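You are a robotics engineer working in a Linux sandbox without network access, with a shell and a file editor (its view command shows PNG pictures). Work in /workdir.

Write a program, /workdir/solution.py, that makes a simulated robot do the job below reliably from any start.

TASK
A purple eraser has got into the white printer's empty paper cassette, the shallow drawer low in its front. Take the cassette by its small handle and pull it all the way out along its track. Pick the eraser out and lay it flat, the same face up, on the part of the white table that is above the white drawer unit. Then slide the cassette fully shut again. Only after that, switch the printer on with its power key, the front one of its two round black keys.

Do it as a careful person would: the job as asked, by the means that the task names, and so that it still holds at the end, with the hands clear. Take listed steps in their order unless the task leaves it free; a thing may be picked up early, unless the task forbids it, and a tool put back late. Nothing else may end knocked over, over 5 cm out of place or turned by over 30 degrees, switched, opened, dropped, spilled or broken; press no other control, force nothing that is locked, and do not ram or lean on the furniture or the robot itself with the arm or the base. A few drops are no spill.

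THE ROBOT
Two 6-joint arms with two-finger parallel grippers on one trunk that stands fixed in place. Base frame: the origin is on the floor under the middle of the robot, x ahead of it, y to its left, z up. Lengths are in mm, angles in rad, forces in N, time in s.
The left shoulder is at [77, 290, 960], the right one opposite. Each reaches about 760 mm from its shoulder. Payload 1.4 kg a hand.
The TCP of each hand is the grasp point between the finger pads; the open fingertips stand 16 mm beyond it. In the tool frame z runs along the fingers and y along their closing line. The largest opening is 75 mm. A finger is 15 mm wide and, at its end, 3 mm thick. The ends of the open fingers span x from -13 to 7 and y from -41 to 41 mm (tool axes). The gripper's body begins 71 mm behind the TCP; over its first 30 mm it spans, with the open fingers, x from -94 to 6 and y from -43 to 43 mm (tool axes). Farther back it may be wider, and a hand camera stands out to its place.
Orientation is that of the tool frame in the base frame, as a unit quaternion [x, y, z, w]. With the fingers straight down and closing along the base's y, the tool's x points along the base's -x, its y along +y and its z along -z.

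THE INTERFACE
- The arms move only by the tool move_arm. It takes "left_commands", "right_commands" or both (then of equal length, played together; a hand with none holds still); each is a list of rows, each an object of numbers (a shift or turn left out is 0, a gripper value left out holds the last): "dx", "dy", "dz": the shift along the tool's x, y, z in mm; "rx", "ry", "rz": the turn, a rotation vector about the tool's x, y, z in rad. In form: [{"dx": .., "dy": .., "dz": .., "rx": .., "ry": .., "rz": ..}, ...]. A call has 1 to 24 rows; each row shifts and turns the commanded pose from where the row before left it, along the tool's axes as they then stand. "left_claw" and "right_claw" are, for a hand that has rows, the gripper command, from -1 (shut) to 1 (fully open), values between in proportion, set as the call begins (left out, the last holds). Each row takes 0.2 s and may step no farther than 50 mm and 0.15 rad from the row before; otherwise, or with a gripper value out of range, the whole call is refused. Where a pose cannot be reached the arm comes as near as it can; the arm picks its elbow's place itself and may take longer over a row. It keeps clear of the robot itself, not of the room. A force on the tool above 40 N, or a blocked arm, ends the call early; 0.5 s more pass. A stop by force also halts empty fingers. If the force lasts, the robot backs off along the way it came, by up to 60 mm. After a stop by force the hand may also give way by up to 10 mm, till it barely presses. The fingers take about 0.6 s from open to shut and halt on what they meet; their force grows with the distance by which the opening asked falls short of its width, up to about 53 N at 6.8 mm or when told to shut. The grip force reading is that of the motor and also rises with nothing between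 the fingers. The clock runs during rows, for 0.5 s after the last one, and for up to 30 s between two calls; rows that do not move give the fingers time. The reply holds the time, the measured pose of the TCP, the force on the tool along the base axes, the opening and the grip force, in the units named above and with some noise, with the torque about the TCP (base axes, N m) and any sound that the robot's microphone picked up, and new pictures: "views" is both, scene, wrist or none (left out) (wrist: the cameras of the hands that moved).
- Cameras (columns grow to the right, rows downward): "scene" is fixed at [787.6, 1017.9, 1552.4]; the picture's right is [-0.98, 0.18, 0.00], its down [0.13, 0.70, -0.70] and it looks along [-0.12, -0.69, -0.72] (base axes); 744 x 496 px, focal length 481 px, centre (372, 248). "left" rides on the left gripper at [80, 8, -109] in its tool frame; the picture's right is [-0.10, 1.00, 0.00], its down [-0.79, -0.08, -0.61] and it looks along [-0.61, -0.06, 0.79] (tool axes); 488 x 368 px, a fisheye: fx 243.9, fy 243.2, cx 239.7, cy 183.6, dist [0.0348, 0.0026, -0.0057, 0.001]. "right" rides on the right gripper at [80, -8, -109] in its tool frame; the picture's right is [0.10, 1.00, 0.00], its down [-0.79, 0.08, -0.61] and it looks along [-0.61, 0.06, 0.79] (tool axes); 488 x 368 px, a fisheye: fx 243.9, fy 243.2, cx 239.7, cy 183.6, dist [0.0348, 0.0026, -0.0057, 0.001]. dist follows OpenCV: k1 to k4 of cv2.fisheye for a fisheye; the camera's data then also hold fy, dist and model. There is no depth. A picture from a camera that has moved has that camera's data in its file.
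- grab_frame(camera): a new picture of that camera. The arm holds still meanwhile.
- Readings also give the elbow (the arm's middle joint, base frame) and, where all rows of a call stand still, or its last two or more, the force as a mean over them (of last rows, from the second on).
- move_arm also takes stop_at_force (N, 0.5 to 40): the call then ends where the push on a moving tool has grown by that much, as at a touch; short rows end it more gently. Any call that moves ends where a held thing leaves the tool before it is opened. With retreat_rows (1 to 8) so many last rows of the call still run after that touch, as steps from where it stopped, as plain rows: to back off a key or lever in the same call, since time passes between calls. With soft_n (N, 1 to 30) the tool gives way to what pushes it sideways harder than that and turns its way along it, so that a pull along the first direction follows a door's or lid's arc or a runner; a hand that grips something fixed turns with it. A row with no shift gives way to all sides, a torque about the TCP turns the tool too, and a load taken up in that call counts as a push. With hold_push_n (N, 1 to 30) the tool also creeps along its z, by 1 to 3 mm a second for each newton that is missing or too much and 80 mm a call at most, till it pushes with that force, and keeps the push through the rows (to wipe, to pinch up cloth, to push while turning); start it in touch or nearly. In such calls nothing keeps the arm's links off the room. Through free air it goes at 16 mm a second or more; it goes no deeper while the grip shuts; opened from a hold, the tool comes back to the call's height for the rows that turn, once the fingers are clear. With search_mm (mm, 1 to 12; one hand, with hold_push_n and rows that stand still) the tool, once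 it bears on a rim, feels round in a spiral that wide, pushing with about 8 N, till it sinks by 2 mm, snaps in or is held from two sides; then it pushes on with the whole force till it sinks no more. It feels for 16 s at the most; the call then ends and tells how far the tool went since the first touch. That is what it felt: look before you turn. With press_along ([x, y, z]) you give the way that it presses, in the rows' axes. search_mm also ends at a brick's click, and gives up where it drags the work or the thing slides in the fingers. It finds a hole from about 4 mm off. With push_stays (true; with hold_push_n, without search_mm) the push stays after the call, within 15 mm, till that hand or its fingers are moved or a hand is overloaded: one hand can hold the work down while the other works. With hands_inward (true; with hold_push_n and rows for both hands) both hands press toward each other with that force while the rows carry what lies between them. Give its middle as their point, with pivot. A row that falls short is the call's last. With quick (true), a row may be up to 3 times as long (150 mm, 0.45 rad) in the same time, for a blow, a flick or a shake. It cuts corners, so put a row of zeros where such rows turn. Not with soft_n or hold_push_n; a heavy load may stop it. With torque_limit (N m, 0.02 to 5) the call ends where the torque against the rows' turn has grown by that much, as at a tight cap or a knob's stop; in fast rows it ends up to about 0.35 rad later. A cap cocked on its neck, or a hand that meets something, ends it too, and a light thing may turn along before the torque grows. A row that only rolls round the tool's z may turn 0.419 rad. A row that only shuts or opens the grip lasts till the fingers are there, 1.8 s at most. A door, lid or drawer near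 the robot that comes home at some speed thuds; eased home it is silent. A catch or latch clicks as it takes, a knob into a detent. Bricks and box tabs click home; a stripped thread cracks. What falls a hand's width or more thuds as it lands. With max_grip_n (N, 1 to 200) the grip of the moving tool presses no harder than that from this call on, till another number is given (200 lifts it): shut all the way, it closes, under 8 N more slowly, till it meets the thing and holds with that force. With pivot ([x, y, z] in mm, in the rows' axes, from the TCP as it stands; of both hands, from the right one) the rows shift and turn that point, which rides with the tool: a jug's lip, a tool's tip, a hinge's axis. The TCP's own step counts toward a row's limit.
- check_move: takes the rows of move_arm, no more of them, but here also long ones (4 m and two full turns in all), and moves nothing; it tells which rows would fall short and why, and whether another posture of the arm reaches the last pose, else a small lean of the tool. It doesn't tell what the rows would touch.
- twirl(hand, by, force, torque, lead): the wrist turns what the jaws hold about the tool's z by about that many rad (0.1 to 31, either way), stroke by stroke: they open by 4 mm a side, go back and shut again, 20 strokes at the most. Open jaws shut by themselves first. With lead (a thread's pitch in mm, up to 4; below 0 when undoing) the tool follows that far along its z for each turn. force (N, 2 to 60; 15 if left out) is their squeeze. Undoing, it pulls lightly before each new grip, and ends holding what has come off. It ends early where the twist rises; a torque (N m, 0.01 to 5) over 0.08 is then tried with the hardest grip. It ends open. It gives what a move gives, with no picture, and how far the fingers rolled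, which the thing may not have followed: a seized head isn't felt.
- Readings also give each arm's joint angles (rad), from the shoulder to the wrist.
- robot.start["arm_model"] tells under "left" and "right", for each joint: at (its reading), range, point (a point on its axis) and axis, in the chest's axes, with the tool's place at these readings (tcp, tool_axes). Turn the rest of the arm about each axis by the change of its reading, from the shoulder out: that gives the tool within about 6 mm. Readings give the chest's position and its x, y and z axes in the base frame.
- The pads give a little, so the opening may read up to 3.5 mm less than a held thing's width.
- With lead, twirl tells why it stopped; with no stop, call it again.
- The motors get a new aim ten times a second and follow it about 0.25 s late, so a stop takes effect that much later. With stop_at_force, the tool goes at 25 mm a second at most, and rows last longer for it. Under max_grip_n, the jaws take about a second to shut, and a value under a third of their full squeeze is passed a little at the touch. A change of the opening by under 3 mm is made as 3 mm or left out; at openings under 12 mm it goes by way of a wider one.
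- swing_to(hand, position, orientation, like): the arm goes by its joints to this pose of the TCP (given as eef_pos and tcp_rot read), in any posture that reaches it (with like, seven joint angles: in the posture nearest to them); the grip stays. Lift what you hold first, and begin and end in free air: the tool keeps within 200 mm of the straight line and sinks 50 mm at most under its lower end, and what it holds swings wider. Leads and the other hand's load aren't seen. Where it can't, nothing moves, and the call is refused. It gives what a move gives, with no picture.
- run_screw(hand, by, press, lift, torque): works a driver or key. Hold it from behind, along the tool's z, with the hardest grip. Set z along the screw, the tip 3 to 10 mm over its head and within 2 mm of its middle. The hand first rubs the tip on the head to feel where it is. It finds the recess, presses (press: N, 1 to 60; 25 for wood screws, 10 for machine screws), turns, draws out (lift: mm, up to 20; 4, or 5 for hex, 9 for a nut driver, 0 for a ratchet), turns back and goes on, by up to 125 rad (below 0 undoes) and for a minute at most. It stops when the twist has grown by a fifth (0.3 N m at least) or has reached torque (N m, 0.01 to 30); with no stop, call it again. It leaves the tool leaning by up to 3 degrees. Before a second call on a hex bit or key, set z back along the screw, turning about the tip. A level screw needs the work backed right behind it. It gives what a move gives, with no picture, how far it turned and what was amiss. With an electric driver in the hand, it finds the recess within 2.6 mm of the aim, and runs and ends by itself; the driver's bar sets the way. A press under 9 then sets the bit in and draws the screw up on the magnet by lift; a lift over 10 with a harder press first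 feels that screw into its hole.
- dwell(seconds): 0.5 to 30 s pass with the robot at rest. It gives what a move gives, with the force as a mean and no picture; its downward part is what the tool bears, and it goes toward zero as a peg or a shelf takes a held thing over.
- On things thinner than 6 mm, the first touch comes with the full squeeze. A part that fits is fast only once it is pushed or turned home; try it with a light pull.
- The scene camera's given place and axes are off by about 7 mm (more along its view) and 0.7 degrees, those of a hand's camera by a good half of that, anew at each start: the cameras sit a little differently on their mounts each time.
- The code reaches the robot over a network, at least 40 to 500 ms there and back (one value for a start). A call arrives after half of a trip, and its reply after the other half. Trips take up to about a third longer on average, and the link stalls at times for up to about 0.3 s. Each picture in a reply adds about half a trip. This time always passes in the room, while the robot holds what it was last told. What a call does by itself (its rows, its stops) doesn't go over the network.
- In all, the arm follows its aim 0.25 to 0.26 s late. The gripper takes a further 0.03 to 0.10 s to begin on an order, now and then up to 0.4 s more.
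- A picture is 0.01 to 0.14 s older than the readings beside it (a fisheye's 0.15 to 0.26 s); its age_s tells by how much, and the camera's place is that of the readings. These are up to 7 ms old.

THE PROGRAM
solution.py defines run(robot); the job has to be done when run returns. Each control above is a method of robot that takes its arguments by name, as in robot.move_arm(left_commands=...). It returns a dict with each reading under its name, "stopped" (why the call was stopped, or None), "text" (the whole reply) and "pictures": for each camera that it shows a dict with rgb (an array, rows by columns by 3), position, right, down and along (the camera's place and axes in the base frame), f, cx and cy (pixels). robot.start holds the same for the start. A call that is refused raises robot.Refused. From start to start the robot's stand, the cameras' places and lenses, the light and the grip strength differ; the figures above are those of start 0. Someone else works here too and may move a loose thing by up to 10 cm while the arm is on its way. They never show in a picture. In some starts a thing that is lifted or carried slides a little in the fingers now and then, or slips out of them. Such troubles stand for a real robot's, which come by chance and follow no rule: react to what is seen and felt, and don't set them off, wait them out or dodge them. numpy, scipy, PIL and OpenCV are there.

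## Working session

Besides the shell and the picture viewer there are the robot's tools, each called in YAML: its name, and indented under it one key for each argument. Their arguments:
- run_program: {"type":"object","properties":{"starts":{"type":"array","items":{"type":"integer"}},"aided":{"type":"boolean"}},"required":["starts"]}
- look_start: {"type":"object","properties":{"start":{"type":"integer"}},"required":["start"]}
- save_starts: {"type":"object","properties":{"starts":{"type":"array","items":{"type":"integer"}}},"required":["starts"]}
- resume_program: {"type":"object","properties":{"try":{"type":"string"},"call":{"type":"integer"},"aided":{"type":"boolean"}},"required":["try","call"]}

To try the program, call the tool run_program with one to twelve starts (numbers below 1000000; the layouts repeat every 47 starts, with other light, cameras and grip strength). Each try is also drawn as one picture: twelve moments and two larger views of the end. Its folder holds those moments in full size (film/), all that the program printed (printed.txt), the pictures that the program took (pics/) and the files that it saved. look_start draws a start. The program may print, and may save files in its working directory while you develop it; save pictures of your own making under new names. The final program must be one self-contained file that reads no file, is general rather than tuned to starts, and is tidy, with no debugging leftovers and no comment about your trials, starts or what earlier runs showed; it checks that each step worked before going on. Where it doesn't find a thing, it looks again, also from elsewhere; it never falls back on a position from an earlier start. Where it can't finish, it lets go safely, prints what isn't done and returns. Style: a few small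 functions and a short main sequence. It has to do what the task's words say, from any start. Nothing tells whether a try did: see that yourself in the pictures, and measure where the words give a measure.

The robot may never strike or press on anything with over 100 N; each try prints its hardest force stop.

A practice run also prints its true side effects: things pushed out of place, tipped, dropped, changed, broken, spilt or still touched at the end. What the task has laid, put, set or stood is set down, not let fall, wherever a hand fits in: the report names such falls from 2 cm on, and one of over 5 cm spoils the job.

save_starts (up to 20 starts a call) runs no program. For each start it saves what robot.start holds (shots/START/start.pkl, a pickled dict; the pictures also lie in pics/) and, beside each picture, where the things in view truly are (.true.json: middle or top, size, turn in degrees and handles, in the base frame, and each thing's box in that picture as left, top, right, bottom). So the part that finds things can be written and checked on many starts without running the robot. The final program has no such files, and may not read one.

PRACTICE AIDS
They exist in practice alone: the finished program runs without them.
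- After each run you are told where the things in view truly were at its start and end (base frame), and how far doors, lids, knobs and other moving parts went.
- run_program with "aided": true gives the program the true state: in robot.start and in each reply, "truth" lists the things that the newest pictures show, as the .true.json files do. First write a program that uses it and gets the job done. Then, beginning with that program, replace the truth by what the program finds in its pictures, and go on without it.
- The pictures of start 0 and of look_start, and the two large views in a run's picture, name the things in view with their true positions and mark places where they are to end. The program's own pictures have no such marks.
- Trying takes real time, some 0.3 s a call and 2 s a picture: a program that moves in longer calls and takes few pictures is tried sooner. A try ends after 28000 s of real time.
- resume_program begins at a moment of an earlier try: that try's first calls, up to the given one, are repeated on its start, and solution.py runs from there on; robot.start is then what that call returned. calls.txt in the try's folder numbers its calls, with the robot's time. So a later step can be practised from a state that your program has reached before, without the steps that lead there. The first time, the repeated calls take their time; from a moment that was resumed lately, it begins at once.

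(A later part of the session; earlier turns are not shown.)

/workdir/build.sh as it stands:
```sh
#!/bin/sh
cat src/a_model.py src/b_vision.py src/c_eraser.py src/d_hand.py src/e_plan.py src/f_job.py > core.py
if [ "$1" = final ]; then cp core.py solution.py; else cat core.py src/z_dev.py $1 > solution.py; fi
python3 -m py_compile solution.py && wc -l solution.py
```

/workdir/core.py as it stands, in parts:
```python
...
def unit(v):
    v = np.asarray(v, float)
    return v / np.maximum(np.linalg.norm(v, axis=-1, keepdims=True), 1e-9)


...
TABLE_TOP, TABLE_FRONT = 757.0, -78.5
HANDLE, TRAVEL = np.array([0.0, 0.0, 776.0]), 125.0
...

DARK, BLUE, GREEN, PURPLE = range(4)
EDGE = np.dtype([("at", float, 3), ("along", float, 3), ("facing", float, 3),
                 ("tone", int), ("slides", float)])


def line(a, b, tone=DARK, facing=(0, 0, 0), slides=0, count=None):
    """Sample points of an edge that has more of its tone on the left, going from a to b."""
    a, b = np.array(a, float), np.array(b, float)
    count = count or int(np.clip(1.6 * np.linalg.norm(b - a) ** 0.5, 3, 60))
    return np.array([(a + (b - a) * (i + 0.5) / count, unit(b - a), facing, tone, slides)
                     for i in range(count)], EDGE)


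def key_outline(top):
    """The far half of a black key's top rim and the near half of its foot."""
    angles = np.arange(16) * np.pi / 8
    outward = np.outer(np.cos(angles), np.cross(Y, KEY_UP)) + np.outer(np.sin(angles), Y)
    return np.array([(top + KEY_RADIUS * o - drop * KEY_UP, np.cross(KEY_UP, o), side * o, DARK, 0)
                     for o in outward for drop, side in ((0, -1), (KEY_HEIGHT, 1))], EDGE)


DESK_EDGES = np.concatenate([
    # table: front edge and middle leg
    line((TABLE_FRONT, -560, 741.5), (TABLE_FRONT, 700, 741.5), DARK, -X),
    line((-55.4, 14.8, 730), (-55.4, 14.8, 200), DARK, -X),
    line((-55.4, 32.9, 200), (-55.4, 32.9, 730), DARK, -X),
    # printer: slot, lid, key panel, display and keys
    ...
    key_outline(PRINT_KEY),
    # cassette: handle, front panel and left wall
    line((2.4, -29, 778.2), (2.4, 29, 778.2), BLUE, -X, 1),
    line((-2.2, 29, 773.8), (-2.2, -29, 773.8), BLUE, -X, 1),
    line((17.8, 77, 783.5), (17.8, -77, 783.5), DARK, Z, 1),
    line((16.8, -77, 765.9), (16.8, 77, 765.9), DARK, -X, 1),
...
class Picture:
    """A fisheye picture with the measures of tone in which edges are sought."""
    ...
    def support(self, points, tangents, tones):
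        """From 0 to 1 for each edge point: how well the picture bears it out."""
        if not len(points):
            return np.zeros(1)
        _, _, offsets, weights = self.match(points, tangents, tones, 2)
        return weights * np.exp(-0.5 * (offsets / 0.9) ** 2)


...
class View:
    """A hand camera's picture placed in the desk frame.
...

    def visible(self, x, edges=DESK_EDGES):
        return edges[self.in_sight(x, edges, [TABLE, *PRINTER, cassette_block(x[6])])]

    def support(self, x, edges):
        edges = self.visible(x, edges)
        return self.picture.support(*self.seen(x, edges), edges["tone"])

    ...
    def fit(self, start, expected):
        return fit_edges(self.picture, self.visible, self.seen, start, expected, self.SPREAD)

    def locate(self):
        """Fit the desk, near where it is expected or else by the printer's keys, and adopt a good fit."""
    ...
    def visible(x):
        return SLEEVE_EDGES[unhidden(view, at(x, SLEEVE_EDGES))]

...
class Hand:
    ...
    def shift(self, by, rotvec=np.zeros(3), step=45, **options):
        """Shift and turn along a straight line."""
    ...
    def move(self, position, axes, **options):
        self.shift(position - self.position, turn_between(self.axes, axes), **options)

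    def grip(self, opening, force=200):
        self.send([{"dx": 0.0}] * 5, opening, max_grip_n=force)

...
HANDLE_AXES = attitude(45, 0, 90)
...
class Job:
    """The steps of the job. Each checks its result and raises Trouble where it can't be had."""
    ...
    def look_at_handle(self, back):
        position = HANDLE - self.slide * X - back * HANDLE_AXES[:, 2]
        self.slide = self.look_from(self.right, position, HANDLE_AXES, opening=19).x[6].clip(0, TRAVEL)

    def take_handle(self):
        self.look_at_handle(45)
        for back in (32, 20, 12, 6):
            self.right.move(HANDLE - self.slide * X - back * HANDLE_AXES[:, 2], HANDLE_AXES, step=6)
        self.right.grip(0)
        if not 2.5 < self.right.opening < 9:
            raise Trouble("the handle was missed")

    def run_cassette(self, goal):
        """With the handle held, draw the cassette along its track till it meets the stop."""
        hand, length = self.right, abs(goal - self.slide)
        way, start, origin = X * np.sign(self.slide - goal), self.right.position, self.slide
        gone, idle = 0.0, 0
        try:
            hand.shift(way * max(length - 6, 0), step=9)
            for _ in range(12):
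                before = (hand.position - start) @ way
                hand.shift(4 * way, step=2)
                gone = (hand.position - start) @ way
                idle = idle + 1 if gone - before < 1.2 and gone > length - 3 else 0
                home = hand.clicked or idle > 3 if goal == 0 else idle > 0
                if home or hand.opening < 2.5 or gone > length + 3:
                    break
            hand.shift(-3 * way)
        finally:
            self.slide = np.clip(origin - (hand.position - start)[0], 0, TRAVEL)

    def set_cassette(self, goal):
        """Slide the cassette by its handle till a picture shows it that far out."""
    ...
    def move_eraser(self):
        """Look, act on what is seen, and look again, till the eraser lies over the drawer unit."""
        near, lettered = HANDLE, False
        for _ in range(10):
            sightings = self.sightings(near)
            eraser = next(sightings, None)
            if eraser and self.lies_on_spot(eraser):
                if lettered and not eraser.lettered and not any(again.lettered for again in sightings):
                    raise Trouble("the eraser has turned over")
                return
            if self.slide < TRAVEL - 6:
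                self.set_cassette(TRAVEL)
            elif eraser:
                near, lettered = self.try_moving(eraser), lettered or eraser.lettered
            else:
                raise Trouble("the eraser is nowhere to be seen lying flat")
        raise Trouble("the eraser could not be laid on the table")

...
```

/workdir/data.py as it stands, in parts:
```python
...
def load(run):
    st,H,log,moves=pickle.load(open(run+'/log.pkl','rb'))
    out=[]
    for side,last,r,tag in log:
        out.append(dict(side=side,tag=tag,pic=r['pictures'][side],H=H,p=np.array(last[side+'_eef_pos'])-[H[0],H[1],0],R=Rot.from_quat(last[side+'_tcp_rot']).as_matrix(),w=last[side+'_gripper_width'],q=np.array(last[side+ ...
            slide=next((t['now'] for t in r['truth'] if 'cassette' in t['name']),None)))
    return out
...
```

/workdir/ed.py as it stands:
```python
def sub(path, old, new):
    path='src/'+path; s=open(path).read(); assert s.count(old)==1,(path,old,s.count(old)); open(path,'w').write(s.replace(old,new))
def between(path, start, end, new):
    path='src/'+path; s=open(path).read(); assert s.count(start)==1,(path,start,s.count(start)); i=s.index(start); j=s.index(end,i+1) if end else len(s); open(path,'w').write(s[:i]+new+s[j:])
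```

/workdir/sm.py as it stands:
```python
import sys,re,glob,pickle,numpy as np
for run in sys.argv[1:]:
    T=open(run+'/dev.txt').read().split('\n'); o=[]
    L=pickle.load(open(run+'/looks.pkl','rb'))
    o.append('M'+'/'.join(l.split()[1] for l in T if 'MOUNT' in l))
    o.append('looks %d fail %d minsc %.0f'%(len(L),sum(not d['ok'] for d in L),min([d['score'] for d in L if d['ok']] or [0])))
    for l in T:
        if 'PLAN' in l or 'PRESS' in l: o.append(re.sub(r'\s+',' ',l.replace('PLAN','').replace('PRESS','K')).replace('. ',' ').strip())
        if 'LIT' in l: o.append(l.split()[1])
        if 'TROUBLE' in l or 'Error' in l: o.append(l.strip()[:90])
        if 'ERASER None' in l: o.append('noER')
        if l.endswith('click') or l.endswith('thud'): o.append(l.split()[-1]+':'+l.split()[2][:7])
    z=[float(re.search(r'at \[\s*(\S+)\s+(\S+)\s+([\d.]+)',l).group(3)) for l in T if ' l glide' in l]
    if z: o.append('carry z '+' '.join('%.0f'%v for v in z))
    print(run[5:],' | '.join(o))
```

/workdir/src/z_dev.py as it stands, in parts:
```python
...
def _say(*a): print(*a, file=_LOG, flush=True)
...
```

View /workdir/pics/show.png

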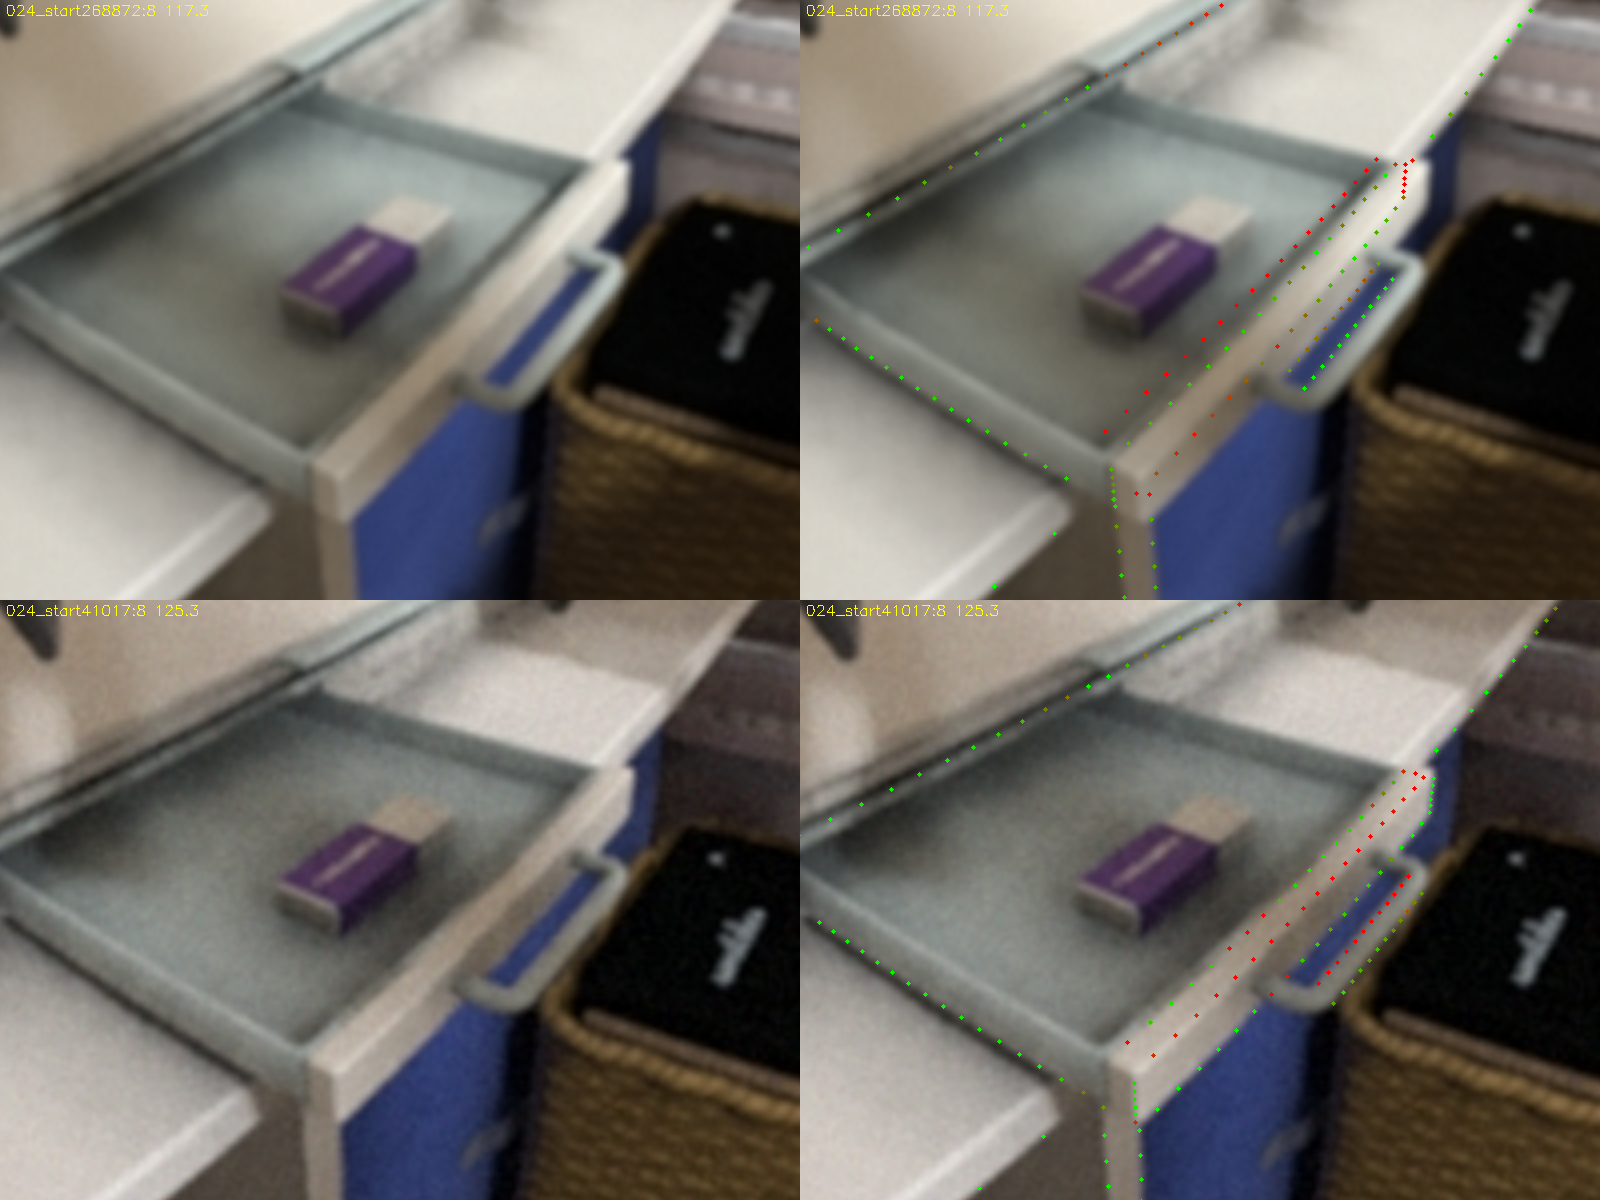

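```bash
cd /workdir && ls runs/*/looks.pkl | wc -l && cat > t_alias2.py <<'E'
import sys,pickle,glob,numpy as np,collections
from core import *
from multiprocessing import Pool
cas=DESK_EDGES[DESK_EDGES['slides']>0]
rest=cas[cas['tone']!=BLUE]
dark=np.concatenate([rest,line((2.4,-29,778.2),(2.4,29,778.2),DARK,-X,1)[::1],line((-2.2,29,773.8),(-2.2,-29,773.8),DARK,-X,1)])
dark2=np.concatenate([rest,line((2.4,29,778.2),(2.4,-29,778.2),DARK,-X,1),line((-2.2,-29,773.8),(-2.2,29,773.8),DARK,-X,1)])
dark3=np.concatenate([rest,line((-2.2,-29,773.8),(-2.2,29,773.8),DARK,-X,1)])
M=dict(now=cas,none=rest,dark=dark,dark2=dark2,outer=dark3)
def one(f):
    out=[]
    try: L=pickle.load(open(f,'rb'))
    except Exception: return out
    for i,d in enumerate(L):
        if 'pic' not in d or not d.get('ok') or d['x'][6]<110: continue
        v=View(Picture(d['pic']),d['read'],d['mount'],d['w'],d['x'])
        if len(v.visible(v.x,cas))<20: continue
        r={}
        for k,e in M.items():
            S=np.arange(105,140.); sc=np.array([(v.support(np.r_[v.x[:6],s],e)-.25).sum() for s in S])
            near=abs(S-124.5)<2.6
            r[k]=(sc[near].max(),sc[near].max()-sc[abs(S-124.5)>4].max(),S[near][sc[near].argmax()])
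        out.append((f,i,d['side'],d['who'],d['x'][6],r))
    return out
fs=[f for f in sorted(glob.glob('runs/*/looks.pkl')) if f[5:8]>='010']
R=sum(Pool(8).map(one,fs),[])
pickle.dump(R,open('alias.pkl','wb'))
G=collections.defaultdict(list)
for r in R: G[r[2],r[3].split('<')[0] if 'look_from' not in r[3] else r[3]].append(r)
for g,rs in G.items():
    print(g,len(rs),'fit<121:',sum(r[4]<121 for r in rs))
    for k in M:
        a=np.array([r[5][k] for r in rs]); print('    %6s peak %5.1f margin min %5.1f p10 %5.1f med %5.1f neg %d  at %.1f'%(k,np.median(a[:,0]),a[:,1].min(),np.percentile(a[:,1],10),np.median(a[:,1]),(a[:,1]<0).sum(),a[:,2].mean()))
E
nproc; time python t_alias2.py
```

```text
60
2
('right', 'look_from<look_at_handle') 179 fit<121: 7
       now peak  15.9 margin min -25.3 p10   3.3 med  10.9 neg 8  at 124.5
      none peak  16.0 margin min -18.6 p10   2.0 med   7.6 neg 11  at 124.5
      dark peak  11.3 margin min -18.0 p10  -5.4 med   1.8 neg 64  at 124.4
     dark2 peak  28.9 margin min -37.6 p10  18.7 med  26.6 neg 7  at 124.5
     outer peak  23.7 margin min -28.5 p10  10.8 med  17.9 neg 8  at 124.4
('left', 'look_from<seek_eraser') 205 fit<121: 49
       now peak  27.2 margin min -25.5 p10 -18.7 med   1.6 neg 76  at 123.9
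      none peak  31.8 margin min -34.5 p10 -22.2 med  11.7 neg 37  at 124.1
      dark peak  25.9 margin min -32.5 p10 -18.0 med  -0.8 neg 116  at 124.1
     dark2 peak  47.7 margin min -56.8 p10 -41.4 med  33.4 neg 34  at 124.1
     outer peak  40.1 margin min -45.9 p10 -31.2 med  22.6 neg 37  at 124.1
('left', 'look_from<pick') 39 fit<121: 3
       now peak  12.1 margin min -29.9 p10  -0.5 med   8.8 neg 5  at 124.9
      none peak  12.0 margin min -23.1 p10  -0.8 med   9.0 neg 6  at 124.8
      dark peak  11.6 margin min -18.8 p10  -3.5 med   5.8 neg 10  at 124.8
     dark2 peak  12.5 margin min -37.7 p10  -0.5 med  11.9 neg 5  at 124.9
     outer peak  12.1 margin min -33.3 p10  -0.6 med  11.0 neg 6  at 124.9
('right', 'look_from<pick') 10 fit<121: 0
       now peak  13.5 margin min   0.6 p10   3.6 med  10.7 neg 0  at 125.3
      none peak  13.5 margin min   0.6 p10   3.6 med  10.7 neg 0  at 125.3
      dark peak  13.5 margin min   0.6 p10   3.6 med  10.7 neg 0  at 125.3
     dark2 peak  13.5 margin min   0.6 p10   3.6 med  10.7 neg 0  at 125.3
     outer peak  13.5 margin min   0.6 p10   3.6 med  10.7 neg 0  at 125.3
('left', 'find_unit') 6 fit<121: 6
       now peak   3.6 margin min  -9.8 p10  -9.4 med  -8.9 neg 6  at 122.0
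      none peak   0.2 margin min  -6.8 p10  -6.8 med  -6.4 neg 6  at 122.0
      dark peak  -3.5 margin min -14.6 p10 -14.2 med -13.0 neg 6  at 122.0
     dark2 peak  -5.8 margin min  -6.8 p10  -6.7 med  -6.3 neg 6  at 122.0
     outer peak  -2.8 margin min  -6.8 p10  -6.8 med  -6.4 neg 6  at 122.0
('right', 'look_from<_drag') 4 fit<121: 0
       now peak  25.0 margin min  15.6 p10  16.3 med  18.5 neg 0  at 125.8
      none peak  27.4 margin min  15.2 p10  15.5 med  16.9 neg 0  at 125.8
      dark peak  21.4 margin min  10.3 p10  10.6 med  11.9 neg 0  at 123.8
     dark2 peak  34.8 margin min  28.5 p10  28.5 med  29.7 neg 0  at 125.8
     outer peak  34.1 margin min  25.1 p10  25.6 med  27.3 neg 0  at 125.8
('right', 'look_from<_push') 27 fit<121: 0
       now peak  17.8 margin min   1.4 p10   3.6 med   6.4 neg 0  at 124.9
      none peak  18.8 margin min   4.1 p10   5.9 med   8.9 neg 0  at 124.9
      dark peak  15.9 margin min  -2.9 p10  -1.6 med   6.0 neg 4  at 124.9
     dark2 peak  28.1 margin min   4.1 p10   6.0 med  22.2 neg 0  at 124.8
     outer peak  23.4 margin min   4.1 p10   6.0 med  16.0 neg 0  at 124.9
('right', 'look_from<swing_out') 35 fit<121: 3
       now peak  10.2 margin min -28.2 p10  -2.0 med   3.5 neg 8  at 124.1
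      none peak  10.2 margin min -27.7 p10  -2.0 med   3.5 neg 8  at 124.1
      dark peak  10.2 margin min -22.5 p10  -2.0 med   3.5 neg 8  at 124.1
     dark2 peak  10.2 margin min -37.2 p10  -2.0 med   3.5 neg 8  at 124.1
     outer peak  10.2 margin min -31.3 p10  -2.0 med   3.5 neg 8  at 124.1
('right', 'pick') 4 fit<121: 0
       now peak  12.0 margin min   8.6 p10   8.9 med   9.9 neg 0  at 123.2
      none peak  12.2 margin min   9.5 p10   9.8 med  11.4 neg 0  at 123.2
      dark peak  11.7 margin min   8.1 p10   8.6 med  10.0 neg 0  at 123.2
     dark2 peak  13.0 margin min   9.6 p10   9.9 med  12.9 neg 0  at 123.2
     outer peak  12.6 margin min   9.5 p10   9.8 med  12.0 neg 0  at 123.2
('left', 'pick') 8 fit<121: 0
       now peak   9.9 margin min   1.8 p10   3.7 med  11.4 neg 0  at 124.5
      none peak  10.0 margin min   1.8 p10   3.7 med   9.9 neg 0  at 124.5
      dark peak   9.6 margin min   0.4 p10   0.5 med   4.1 neg 0  at 124.5
     dark2 peak  10.2 margin min   1.8 p10   3.7 med  11.4 neg 0  at 124.5
     outer peak  10.0 margin min   1.8 p10   3.7 med   9.9 neg 0  at 124.5
('left', 'look_from<sightings') 10 fit<121: 7
       now peak  18.1 margin min -11.6 p10 -10.1 med  -6.0 neg 7  at 124.5
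      none peak  23.1 margin min  -0.5 p10   3.3 med   6.6 neg 1  at 124.4
      dark peak  17.1 margin min -12.5 p10 -12.0 med  -9.1 neg 10  at 124.4
     dark2 peak  39.3 margin min  20.0 p10  25.6 med  28.7 neg 0  at 124.6
     outer peak  31.1 margin min   9.5 p10  14.8 med  18.1 neg 0  at 124.6
real	0m21.022s
user	0m40.148s
sys	0m0.958s
```

```bash
cd /workdir && cp -r src src_v22 && python - <<'E'
from ed import sub
sub('a_model.py','''DARK, BLUE, GREEN, PURPLE = range(4)
EDGE = np.dtype([("at", float, 3), ("along", float, 3), ("facing", float, 3),
                 ("tone", int), ("slides", float)])


def line(a, b, tone=DARK, facing=(0, 0, 0), slides=0, count=None):''','''DARK, BLUE, GREEN, PURPLE = range(4)
ANYWHERE, OVER_TABLE, OVER_FLOOR = range(3)
EDGE = np.dtype([("at", float, 3), ("along", float, 3), ("facing", float, 3),
                 ("tone", int), ("slides", float), ("shown", int)])


def line(a, b, tone=DARK, facing=(0, 0, 0), slides=0, shown=ANYWHERE, count=None):''')
sub('a_model.py','unit(b - a), facing, tone, slides)','unit(b - a), facing, tone, slides, shown)')
sub('a_model.py','side * o, DARK, 0)','side * o, DARK, 0, ANYWHERE)')
sub('a_model.py','''    # cassette: handle, front panel and left wall
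    line((2.4, -29, 778.2), (2.4, 29, 778.2), BLUE, -X, 1),
    line((-2.2, 29, 773.8), (-2.2, -29, 773.8), BLUE, -X, 1),
''','''    # cassette's handle: bluer than the table, paler than the floor
    line((2.4, -29, 778.2), (2.4, 29, 778.2), BLUE, -X, 1, OVER_TABLE),
    line((-2.2, 29, 773.8), (-2.2, -29, 773.8), BLUE, -X, 1, OVER_TABLE),
    line((2.4, 29, 778.2), (2.4, -29, 778.2), DARK, -X, 1, OVER_FLOOR),
    line((-2.2, -29, 773.8), (-2.2, 29, 773.8), DARK, -X, 1, OVER_FLOOR),
    # cassette's front panel and left wall
''')
sub('b_vision.py','''    def visible(self, x, edges=DESK_EDGES):
''','''    def visible(self, x, edges=DESK_EDGES):
        edges = edges[edges["shown"] != (OVER_TABLE if x[6] > 20 - TABLE_FRONT else OVER_FLOOR)]
''')
sub('f_job.py','''        """With the handle held, draw the cassette along its track till it meets the stop."""
''','''        """With the handle held, draw the cassette along its track till it meets the stop.

        One step that gets nowhere shows the outer stop, once the joints' play is taken up; the catch needs several.
        """
''')
sub('f_job.py','''                home = hand.clicked or idle > 3 if goal == 0 else idle > 0
''','''                home = idle > 3 or (hand.clicked if goal == 0 else idle > 0 and gone > 2)
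''')
sub('f_job.py','if self.slide < TRAVEL - 6:','if self.slide < TRAVEL - 10:')
E
./build.sh && cat > t_alias3.py <<'E'
import sys,pickle,glob,numpy as np,collections
from core import *
from multiprocessing import Pool
def one(f):
    out=[]
    try: L=pickle.load(open(f,'rb'))
    except Exception: return out
    for i,d in enumerate(L):
        if 'pic' not in d or not d.get('ok') or d['x'][6]<60: continue
        if not any(k in d['who'] for k in ('seek_eraser','sightings','look_at_handle')): continue
        if len(d['x0'])!=7: continue
        v=View(Picture(d['pic']),d['read'],d['mount'],d['w'],d['x0'].copy()); fit=v.locate()
        out.append((f[5:-10],i,d['side'],d['x0'],d['x'],d['share'],fit.x,fit.share,v.located))
    return out
fs=[f for f in sorted(glob.glob('runs/*/looks.pkl')) if f[5:8]>='010']
R=sum(Pool(2).map(one,fs,1),[])
pickle.dump(R,open('alias3.pkl','wb'))
E
time python t_alias3.py; grep -l "rise_to.*click" runs/*/dev.txt | wc -l; grep -l "sink_to<switch_on.*click" runs/*/dev.txt | wc -l
```

```text
1145 solution.py
1
43
real	1m42.933s
user	3m10.853s
sys	0m0.499s
```

```bash
cd /workdir && python - <<'E'
import pickle,numpy as np,collections
np.set_printoptions(precision=1,suppress=True,linewidth=200)
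R=pickle.load(open('alias3.pkl','rb'))
print(len(R),'not located',sum(not r[8] for r in R))
for side in ('left','right'):
    a=[r for r in R if r[2]==side]
    print(side,len(a),'share old/new',np.median([r[5] for r in a]).round(2),np.median([r[7] for r in a]).round(2),
      'shift new-old mean',np.mean([r[6][:3]-r[4][:3] for r in a],0),'sd',np.std([r[6][:3]-r[4][:3] for r in a],0))
    print('  new slide pct',np.percentile([r[6][6] for r in a if r[6][6]>121],[0,5,50,95,100]))
by=collections.defaultdict(list)
for r in R: by[r[0]].append(r)
for k,rs in by.items():
    if any(r[6][6]<121.5 or abs(r[6][6]-r[4][6])>3 for r in rs):
        print(k,' '.join('%s%.0f>%.0f'%(r[2][0],r[4][6],r[6][6]) for r in rs))
E
```

```text
487 not located 0
left 303 share old/new 0.69 0.74 shift new-old mean [-0. -0. -0.] sd [0.4 0.2 0.5]
  new slide pct [121.  121.4 124.7 125.4 125.8]
right 184 share old/new 0.73 0.77 shift new-old mean [-0.1  0.   0.1] sd [0.1 0.2 0.1]
  new slide pct [121.  123.1 124.6 125.2 125.5]
011_start104 r125>125 l117>125 l116>125 l125>125 r124>124 r125>124
012_start107 r125>125 l125>125 l116>116 l125>125 r116>116 r116>116
014_start117 r125>125 l125>125 l117>125 l125>125 r124>124 r125>125
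014_start125 r125>125 l116>125 l125>125 r125>125 r125>125
017_start147 r125>125 l125>125 l121>121 l121>121 l120>120 l125>125 r120>120 r119>119
017_start150 r124>125 l117>125 l123>123 l124>124 l125>125 l125>125 l101>109 l124>124 r123>108 r108>108
018_start151 r125>125 l126>125 l116>116 l115>115 l113>113 l114>114 l125>125 l113>113 l114>114 l125>125 l113>113 l113>113 l125>125 l114>114 l114>114 l125>125 l113>113 l114>114 l125>125 l114>114 l114>113 l125>125 l113>113 l112>112 l107>108 l125>125 l101>112 l107>108 l125>125 l102>112 l107>108 l125>125 l111>112 l107>108 l125>125
018_start152 r125>125 l125>125 l122>122 l122>122 l122>122 l122>122 l122>122 l125>125 l122>122 l121>121 l122>122 l122>122 l125>125 l121>122 l121>121 l122>122 l122>122 l125>125 l122>122 l122>122 l122>122 l122>122 l121>121 l121>121 l125>125 l121>121 l121>121 l121>121 l121>121 l125>125 l121>121 l121>121 l125>125 l121>121 l121>121 l125>125 l121>121 l121>121 l125>125
019_start159 r125>125 l125>125 l117>124 l125>125 l125>125 l125>125 l124>124 l124>124 l123>123 l122>122 l122>122
020_start144 r125>125 l118>125 l117>124 l118>125 l118>125 l125>125 l125>125 l118>125 l123>122 l112>112 l98>98
020_start152 r124>124 l125>125 l121>121 l122>122 l122>122 l122>122 l122>122 l122>122 l124>124 l124>124 r124>124 r124>124
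020_start159 r124>125 l125>125 l117>124 l125>125 l125>125 l100>107 l105>107 l100>108 l124>124 r107>107 r107>107
021_start144 r125>125 l125>125 l123>123 l117>124 r124>124 r124>124 r123>123 l123>123 l123>123 l119>119 r118>118 r119>119 r124>125 l125>125 l118>125 r124>124 r124>124 r123>123 l124>124 l124>124 l124>124 r123>123 r123>123
021_start159 r125>125 l125>125 l124>124 l125>124 l124>124 l121>121 l121>121 l121>121 l121>121 l113>120 l115>123 l115>115 l114>121 l116>123 l116>116 l112>120 l114>121 l114>114 l113>119 l115>122 l115>115 r121>121 r121>121 r125>125 l125>125 l123>123 l125>125 l126>126 l125>125 l126>126
021_start176 r125>125 l125>125 l125>125 l125>125 l125>125 l112>105 r105>105 r104>104 r125>125 l125>125 l125>125 r125>125 r125>125
024_start268872 r125>125 l117>125 r124>124 r125>125 r124>124 l117>125 r124>124 r125>125 r124>124 l116>124 r124>124 r124>124 r124>124 l117>125 r123>124 r125>125 r124>124 l117>124 r124>124 r124>124 r124>124 l116>124 r123>123 r124>124 r124>124 l116>124 r123>123 r124>124 r123>123 l124>123 l124>124 r124>124 r125>124
```

```bash
cd /workdir && cat > x_repull.py <<'E'

_me = Job.move_eraser
def _staged(self):
    for push in (0, 4, 8):
        hand = self.right
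        hand.move(HANDLE - self.slide * X + [-90, 0, 130], HANDLE_AXES)
        self.look_at_handle(90); self.take_handle(); hand.shift(push * X, step=3); hand.grip(19)
        hand.shift(-25 * HANDLE_AXES[:, 2], step=8); self.look_at_handle(70); a = self.slide
        self.set_cassette(TRAVEL); _say("   REPULL", round(a, 1), round(self.slide, 1)); print("repull", round(a, 1), round(self.slide, 1))
    _me(self)
Job.move_eraser = _staged
E
./build.sh x_repull.py
```

```text
1156 solution.py
```

run_program:
  starts: [41017,268872,3003]

```text
start 41017: the program ran to its end; ended at 394 s after 305 calls; force stops 0; side effects: none; picture: runs/025_start41017/film.png
truly, at the start (base frame, mm): printer paper cassette middle [750.0, -133.0, 770.0], slid to 0.0 (shut 0.0, open 125.0); white table top [750.0, 380.0, 757.0], turned -90.0 degrees; printer power key middle [724.0, -25.0, 817.0], slid to -0.0 (shut 0.0, open 2.0)
truly, at the end (base frame, mm): printer paper cassette middle [747.0, -134.0, 770.0], slid to 0.2 (shut 0.0, open 125.0); eraser middle [674.0, 408.0, 763.0], turned 1.0 degrees; white table top [750.0, 380.0, 757.0], turned -90.0 degrees; printer power key middle [721.0, -26.0, 817.0], slid to -0.0 (shut 0.0, open 2.0); roll end cap middle [582.0, -552.0, 908.0], turned -90.0 degrees; roll end cap middle [584.0, -604.0, 909.0], turned -90.0 degrees; hole punch lever middle [710.0, 162.0, 815.0], turned to -0.0 degrees (shut 0.0, open 16.0)
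truly, parts that move: printer paper cassette slides from 0 (shut) to 125 (open) mm: 0 at the start, 0 to 125 on the way, 0.2 at the end; printer power key slides from 0 (shut) to 2 (open) mm: -0 at the start, -0 to -0 on the way, -0 at the end; hole punch lever turns from 0 (shut) to 16 (open) degrees: -0 at the start, -0 to -0 on the way, -0 at the end; printer print key slides from 0 (shut) to 2 (open) mm: -0 at the start, -0 to -0 on the way, -0 at the end; stapler arm turns from 0 (shut) to 9 (open) degrees: -0 at the start, -0 to -0 on the way, -0 at the end; printer lid turns from 0 (shut) to 85 (open) degrees: -0 at the start, -0 to -0 on the way, -0 at the end; top white drawer unit drawer slides from 0 (shut) to 265 (open) mm: 0 at the start, 0 to 0 on the way, 0 at the end; swatch book cover turns from 0 (shut) to 180 (open) degrees: -0 at the start, -0 to -0 on the way, -0 at the end
repull 125.0 125.0
repull 122.5 125.0
repull 116.9 125.0

start 268872: the program ran to its end; ended at 412 s after 276 calls; force stops 0; side effects: none; picture: runs/025_start268872/film.png
truly, at the start (base frame, mm): printer paper cassette middle [650.0, -133.0, 770.0], slid to 0.0 (shut 0.0, open 125.0); white table top [650.0, 380.0, 757.0], turned -90.0 degrees; printer power key middle [624.0, -25.0, 817.0], slid to -0.0 (shut 0.0, open 2.0); hole punch lever middle [610.0, 162.0, 815.0], turned to -0.0 degrees (shut 0.0, open 16.0); hole punch middle [620.0, 160.0, 776.0], turned -100.0 degrees; roll end cap middle [482.0, -552.0, 908.0], turned -90.0 degrees; printer lid middle [684.0, -270.0, 842.0], turned to -0.0 degrees (shut 0.0, open 85.0); printer print key middle [664.0, -25.0, 831.0], slid to -0.0 (shut 0.0, open 2.0); roll end cap middle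 [484.0, -604.0, 909.0], turned -90.0 degrees; transfer printer middle [695.0, -244.0, 813.0], turned -90.0 degrees
truly, at the end (base frame, mm): printer paper cassette middle [649.0, -133.0, 770.0], slid to 0.3 (shut 0.0, open 125.0); eraser middle [569.0, 401.0, 763.0], turned 0.0 degrees; white table top [650.0, 380.0, 757.0], turned -90.0 degrees; printer power key middle [624.0, -25.0, 817.0], slid to -0.0 (shut 0.0, open 2.0); roll end cap middle [482.0, -552.0, 908.0], turned -90.0 degrees; hole punch lever middle [610.0, 162.0, 815.0], turned to -0.0 degrees (shut 0.0, open 16.0); roll end cap middle [484.0, -604.0, 909.0], turned -90.0 degrees; printer lid middle [683.0, -270.0, 842.0], turned to -0.0 degrees (shut 0.0, open 85.0); hole punch middle [620.0, 160.0, 776.0], turned -100.0 degrees; stapler arm middle [700.0, 348.0, 798.0], turned to -0.0 degrees (shut 0.0, open 9.0); glitter gold vinyl roll middle [646.0, -552.0, 908.0], turned -90.0 degrees; pale vinyl roll middle [663.0, -551.0, 965.0], turned -90.0 degrees; roll end cap middle [481.0, -686.0, 917.0], turned -90.0 degrees; stapler middle [700.0, 350.0, 773.0], turned -82.0 degrees; transfer printer middle [695.0, -244.0, 813.0], turned -90.0 degrees; pearl vinyl roll middle [668.0, -552.0, 1018.0], turned -90.0 degrees
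truly, parts that move: printer paper cassette slides from 0 (shut) to 125 (open) mm: 0 at the start, 0 to 125 on the way, 0.3 at the end; printer power key slides from 0 (shut) to 2 (open) mm: -0 at the start, -0 to 0.6 on the way, -0 at the end; hole punch lever turns from 0 (shut) to 16 (open) degrees: -0 at the start, -0 to -0 on the way, -0 at the end; printer lid turns from 0 (shut) to 85 (open) degrees: -0 at the start, -0 to -0 on the way, -0 at the end; printer print key slides from 0 (shut) to 2 (open) mm: -0 at the start, -0 to -0 on the way, -0 at the end; stapler arm turns from 0 (shut) to 9 (open) degrees: -0 at the start, -0 to -0 on the way, -0 at the end; top white drawer unit drawer slides from 0 (shut) to 265 (open) mm: 0 at the start, 0 to 0 on the way, 0 at the end; swatch book cover turns from 0 (shut) to 180 (open) degrees: -0 at the start, -0 to -0 on the way, -0 at the end
repull 124.4 125.0
repull 123.3 125.0
repull 119.3 125.0
trouble: the fingers don't get down beside the eraser

start 3003: the program ran to its end; ended at 381 s after 300 calls; force stops 0; side effects: none; picture: runs/025_start3003/film.png
truly, at the start (base frame, mm): printer paper cassette middle [700.0, -133.0, 770.0], slid to 0.0 (shut 0.0, open 125.0); white table top [700.0, 380.0, 757.0], turned -90.0 degrees; printer power key middle [674.0, -25.0, 817.0], slid to -0.0 (shut 0.0, open 2.0)
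truly, at the end (base frame, mm): printer paper cassette middle [698.0, -133.0, 770.0], slid to 0.1 (shut 0.0, open 125.0); eraser middle [625.0, 416.0, 763.0], turned -179.0 degrees; white table top [700.0, 380.0, 757.0], turned -90.0 degrees; printer power key middle [673.0, -26.0, 817.0], slid to -0.0 (shut 0.0, open 2.0); roll end cap middle [532.0, -552.0, 908.0], turned -90.0 degrees; roll end cap middle [534.0, -604.0, 909.0], turned -90.0 degrees; hole punch lever middle [660.0, 162.0, 815.0], turned to -0.0 degrees (shut 0.0, open 16.0); printer lid middle [733.0, -270.0, 842.0], turned to -0.0 degrees (shut 0.0, open 85.0); hole punch middle [670.0, 160.0, 776.0], turned -100.0 degrees; roll end cap middle [531.0, -686.0, 917.0], turned -90.0 degrees; glitter gold vinyl roll middle [696.0, -552.0, 908.0], turned -90.0 degrees
truly, parts that move: printer paper cassette slides from 0 (shut) to 125 (open) mm: 0 at the start, 0 to 125 on the way, 0.1 at the end; printer power key slides from 0 (shut) to 2 (open) mm: -0 at the start, -0 to 0.7 on the way, -0 at the end; hole punch lever turns from 0 (shut) to 16 (open) degrees: -0 at the start, -0 to -0 on the way, -0 at the end; printer print key slides from 0 (shut) to 2 (open) mm: -0 at the start, -0 to -0 on the way, -0 at the end; stapler arm turns from 0 (shut) to 9 (open) degrees: -0 at the start, -0 to -0 on the way, -0 at the end; printer lid turns from 0 (shut) to 85 (open) degrees: -0 at the start, -0 to -0 on the way, -0 at the end; top white drawer unit drawer slides from 0 (shut) to 265 (open) mm: 0 at the start, 0 to 0 on the way, 0 at the end; swatch book cover turns from 0 (shut) to 180 (open) degrees: -0 at the start, -0 to -0 on the way, -0 at the end
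repull 124.0 124.9
repull 121.0 125.0
repull 116.3 124.9
```

```bash
cd /workdir && python sm.py runs/025_start*; n=$(grep -n TROUBLE runs/025_start268872/dev.txt | head -1 | cut -d: -f1); sed -n "$((n-26)),$((n+12))p" runs/025_start268872/dev.txt | cut -c1-180; python chk2.py 025
```

```text
025_start268872 M0.96/0.97 | looks 37 fail 2 minsc 75 | [-58 -0.] 271 left [ 45 -84 5 0 0 0 0.] to [ 10 544.] 0s | TROUBLE the fingers don't get down beside the eraser | [-56 0.] 271 left [ 45 -84 5 0 0 0 0.] to [ 10 544.] 0s | click:run_cas | K left [ 54.3 109.5 832.5] 48 | -0.218 | click:sink_to | -0.378 | carry z 814 789 790 793 790 793 796
025_start3003 M0.97/0.96 | looks 37 fail 1 minsc 38 | [-60 -1.] 270 right [39 90 0 0 0 0 0.] to [-52 32.] 2s | [-52 33.] 142 left [ 48 -38 0 0 0 0 0.] to [ 10 544.] 0s | click:run_cas | K right [ 52.4 105.7 831.7] 57 | -0.238 | click:sink_to | -0.396 | carry z 815 788 792 790 790 794 797
025_start41017 M0.96/0.97 | looks 37 fail 0 minsc 35 | [-59 -1.] 270 right [36 0 0 0 0 0 1.] to [-52 32.] 2s | [-49 32.] 321 left [ 57 -39 0 0 0 0 0.] to [ 10 544.] 2s | click:run_cas | K right [ 50.6 105 830.6] 66 | -0.213 | click:sink_to | -0.377 | carry z 810 786 792 789 791 794 798
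   ERASER Eraser(foot=array([-58.4,  -0.1, 769. ]), yaw=np.float64(270.51977025875226), lettered=np.True_)
   PLAN [-58.  -0.] 271 left [ 45. -84.   5.   0.   0.   0.   0.] to [ 10. 544.] 0s
243.8 l pick<try_moving cmd [ 99.  -73.1 -13.8] got [  74.  -107.3    6.7] at [-43.4 -10.5 910.6] F [-11.   8.  -2.] w 40.0 0.2 el 0.895  
245.5 l pick<try_moving cmd [ -2.6   8.3 -63.9] got [ -4.6   9.  -60.2] at [-48.   -1.5 850.4] F [-12.   8.   1.] w 40.0 0.0 el 0.904  
   LOOK 27 False 30.0 0.6 x [-564.7  142.2   -5.6] [3. 2. 1.] 125.1 moved [-2.9 -0.3  1. ] [0.3 1.  0.3]
   ERASER Eraser(foot=array([-59.2,  -2.1, 769. ]), yaw=np.float64(269.4938041562841), lettered=np.True_)
249.3 l line_up<pick cmd [-0.1 -1.7  0.9] got [ 0.2 -0.6 -0.4] at [-48.   -1.9 849.5] F [-3.  2.  0.] w 40.0 0.0 el 0.901  
250.3 l line_up<pick cmd [-0.3 -1.   0.9] got [ 0.1 -1.   0.7] at [-47.9  -2.9 850.2] F [-2.  2.  0.] w 40.0 0.1 el 0.901  
251.8 l sink_to<pick cmd [ -3.1   2.5 -22.8] got [ -1.9   2.5 -21.7] at [-49.8  -0.4 828.5] F [-12.   8.   1.] w 40.0 0.0 el 0.902  
252.9 l sink_to<pick cmd [-1.6  1.3 -9.8] got [ -3.3   2.2 -11.3] at [-53.1   1.8 817.2] F [-12.   9.   1.] w 40.0 0.1 el 0.911  
253.9 l sink_to<pick cmd [-0.5  0.4 -3. ] got [-0.2 -0.2 -0.9] at [-53.3   1.6 816.3] F [-6.  4.  2.] w 40.0 0.1 el 0.911  
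254.8 l sink_to<pick cmd [-0.5  0.4 -3. ] got [ 0.2 -0.1 -2.2] at [-53.1   1.5 814.1] F [-1.  1.  1.] w 40.0 0.1 el 0.911  
255.8 l sink_to<pick cmd [-0.3  0.3 -1.9] got [-0.2  0.6 -2.5] at [-53.3   2.1 811.6] F [-2.  1.  2.] w 40.0 0.1 el 0.915  
256.9 l sink_to<pick cmd [ -2.2   1.7 -11.6] got [ -2.5   2.6 -10.1] at [-55.8   4.7 801.5] F [ 0. -0.  2.] w 40.0 0.0 el 0.916  
257.9 l sink_to<pick cmd [-1.1  0.9 -5.6] got [-1.9  1.1 -8.4] at [-57.7   5.8 793.1] F [ 0. -1.  1.] w 40.0 0.1 el 0.915  
258.8 l sink_to<pick cmd [-0.2  0.2 -0.9] got [-0.2  0.5 -1.8] at [-57.9   6.3 791.3] F [-11.   7.   1.] w 40.0 0.1 el 0.915  
259.8 l sink_to<pick cmd [-0.9  0.7 -4.3] got [ 0.4 -0.6 -2.2] at [-57.5   5.7 789.1] F [ 3. -2.  1.] w 40.0 0.1 el 0.899  
260.7 l sink_to<pick cmd [-0.7  0.5 -3. ] got [ 0.8  0.  -0.9] at [-56.7   5.7 788.2] F [-1.  0.  2.] w 40.0 0.0 el 0.899  
261.7 l sink_to<pick cmd [-0.7  0.5 -3. ] got [-0.3 -0.3 -0.2] at [-57.    5.4 788. ] F [-2.  2.  3.] w 40.0 0.0 el 0.892  
262.6 l sink_to<pick cmd [-0.7  0.5 -3. ] got [ 0.9  0.1 -0.4] at [-56.1   5.5 787.6] F [-12.   8.   4.] w 40.0 0.0 el 0.888  
263.6 l sink_to<pick cmd [-0.7  0.5 -3. ] got [ 0.  -0.5  0.4] at [-56.1   5.  788. ] F [ 4. -2.  4.] w 40.0 0.0 el 0.881  
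264.6 l sink_to<pick cmd [-0.7  0.5 -3. ] got [ 2.3 -2.4 -0.2] at [-53.8   2.6 787.8] F [ 4. -3.  3.] w 40.0 0.0 el 0.89  
265.6 l sink_to<pick cmd [-0.7  0.5 -3. ] got [ 1.7 -1.6 -0.3] at [-52.1   1.  787.5] F [-4.  3.  4.] w 40.0 0.1 el 0.895  
266.6 l sink_to<pick cmd [-0.7  0.5 -3. ] got [-1.3  0.2  0. ] at [-53.4   1.2 787.5] F [-7.  5.  4.] w 40.0 0.0 el 0.892  
267.5 l sink_to<pick cmd [-0.7  0.5 -3. ] got [-0.6 -1.1 -0.5] at [-54.    0.1 787. ] F [-5.  4.  4.] w 40.0 0.0 el 0.89  
268.4 l sink_to<pick cmd [-0.6  0.5 -2.8] got [ 1.2 -0.3  0.4] at [-52.8  -0.2 787.4] F [ 5. -4.  4.] w 40.0 0.1 el 0.89  
   TROUBLE the fingers don't get down beside the eraser
269.4 l pick<try_moving cmd [0. 0. 0.] got [-0.1  0.  -0.2] at [-52.9  -0.2 787.2] F [ 2. -2.  6.] w 40.0 0.0 el 0.89  
272.2 l rise_to<let_go cmd [ 19.4 -15.2  92.8] got [ 5.8 -2.2 44.5] at [-47.1  -2.4 831.7] F [-0.  0. -2.] w 40.0 0.0 el 0.86  
273.9 l rise_to<let_go cmd [ 7.2 -5.7 48.3] got [ 6.  -4.5 47.6] at [-41.1  -6.9 879.3] F [ 0. -0. -1.] w 40.0 0.0 el 0.862  
276.2 l look_from<sightings cmd [-47.7 114.8  12.5] got [-77.8  97.3  33.7] at [-118.9   90.4  913. ] F [ 3. -1. -0.] w 75.1 0.0 el 1.55  
   LOOK 28 True 127.0 0.65 x [-561.9  142.1   -8.2] [2.7 1.  0.7] 123.6 moved [-0.2 -0.5 -1.6] [ 0.1 -0.   0.1]
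   ERASER Eraser(foot=array([-56.2,   0.2, 769. ]), yaw=np.float64(271.2650871993402), lettered=np.True_)
   PLAN [-56.   0.] 271 left [ 45. -84.   5.   0.   0.   0.   0.] to [ 10. 544.] 0s
281.0 l pick<try_moving cmd [ 98.7 -66.4 -20.1] got [ 77.8 -98.3   6.7] at [-41.2  -8.2 918.1] F [-12.   8.  -2.] w 40.0 0.2 el 0.89  
282.6 l pick<try_moving cmd [ -2.5   6.4 -71.3] got [ -5.3   8.7 -71. ] at [-46.5   0.5 847.1] F [-9.  6. -0.] w 40.0 0.1 el 0.918  
   LOOK 29 False 31.0 0.59 x [-564.7  146.    -5.8] [3.  2.  1.1] 122.9 moved [-2.8  3.9  2.4] [0.2 1.  0.4]
   ERASER Eraser(foot=array([-57.4,  -0.7, 769. ]), yaw=np.float64(270.0376937039791), lettered=np.True_)
286.5 l line_up<pick cmd [-1.  -2.   0.8] got [ 0.  -0.9  0.1] at [-46.1  -0.  847.2] F [-7.  5. -0.] w 40.0 0.0 el 0.915  
```

View /workdir/pics/chk_zoom_025.png

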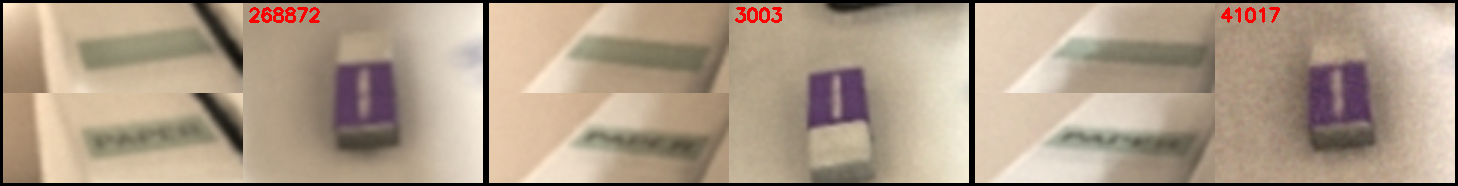

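```bash
cd /workdir && python - <<'E'
from ed import sub
sub('f_job.py','''                home = idle > 3 or (hand.clicked if goal == 0 else idle > 0 and gone > 2)
                if home or hand.opening < 2.5 or gone > length + 3:
''','''                home = hand.clicked if goal == 0 else idle > 0 and gone > 2
                if home or idle > 3 or hand.opening < 2.5 or gone > length + 3:
''')
E
./build.sh final && awk 'length>120' solution.py | wc -l; diff solution_v22.py solution.py
```

```text
1090 solution.py
0
55a56
> ANYWHERE, OVER_TABLE, OVER_FLOOR = range(3)
57c58
<                  ("tone", int), ("slides", float)])
---
>                  ("tone", int), ("slides", float), ("shown", int)])
60c61
< def line(a, b, tone=DARK, facing=(0, 0, 0), slides=0, count=None):
---
> def line(a, b, tone=DARK, facing=(0, 0, 0), slides=0, shown=ANYWHERE, count=None):
64c65
<     return np.array([(a + (b - a) * (i + 0.5) / count, unit(b - a), facing, tone, slides)
---
>     return np.array([(a + (b - a) * (i + 0.5) / count, unit(b - a), facing, tone, slides, shown)
72c73
<     return np.array([(top + KEY_RADIUS * o - drop * KEY_UP, np.cross(KEY_UP, o), side * o, DARK, 0)
---
>     return np.array([(top + KEY_RADIUS * o - drop * KEY_UP, np.cross(KEY_UP, o), side * o, DARK, 0, ANYWHERE)
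95,97c96,101
<     # cassette: handle, front panel and left wall
<     line((2.4, -29, 778.2), (2.4, 29, 778.2), BLUE, -X, 1),
<     line((-2.2, 29, 773.8), (-2.2, -29, 773.8), BLUE, -X, 1),
---
>     # cassette's handle: bluer than the table, paler than the floor
>     line((2.4, -29, 778.2), (2.4, 29, 778.2), BLUE, -X, 1, OVER_TABLE),
>     line((-2.2, 29, 773.8), (-2.2, -29, 773.8), BLUE, -X, 1, OVER_TABLE),
>     line((2.4, 29, 778.2), (2.4, -29, 778.2), DARK, -X, 1, OVER_FLOOR),
>     line((-2.2, -29, 773.8), (-2.2, 29, 773.8), DARK, -X, 1, OVER_FLOOR),
>     # cassette's front panel and left wall
346a351
>         edges = edges[edges["shown"] != (OVER_TABLE if x[6] > 20 - TABLE_FRONT else OVER_FLOOR)]
891c896,899
<         """With the handle held, draw the cassette along its track till it meets the stop."""
---
>         """With the handle held, draw the cassette along its track till it meets the stop.
> 
>         One step that gets nowhere shows the outer stop, once the joints' play is taken up; the catch needs several.
>         """
902,903c910,911
<                 home = hand.clicked or idle > 3 if goal == 0 else idle > 0
<                 if home or hand.opening < 2.5 or gone > length + 3:
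---
>                 home = hand.clicked if goal == 0 else idle > 0 and gone > 2
>                 if home or idle > 3 or hand.opening < 2.5 or gone > length + 3:
1037c1045
<             if self.slide < TRAVEL - 6:
---
>             if self.slide < TRAVEL - 10:
```

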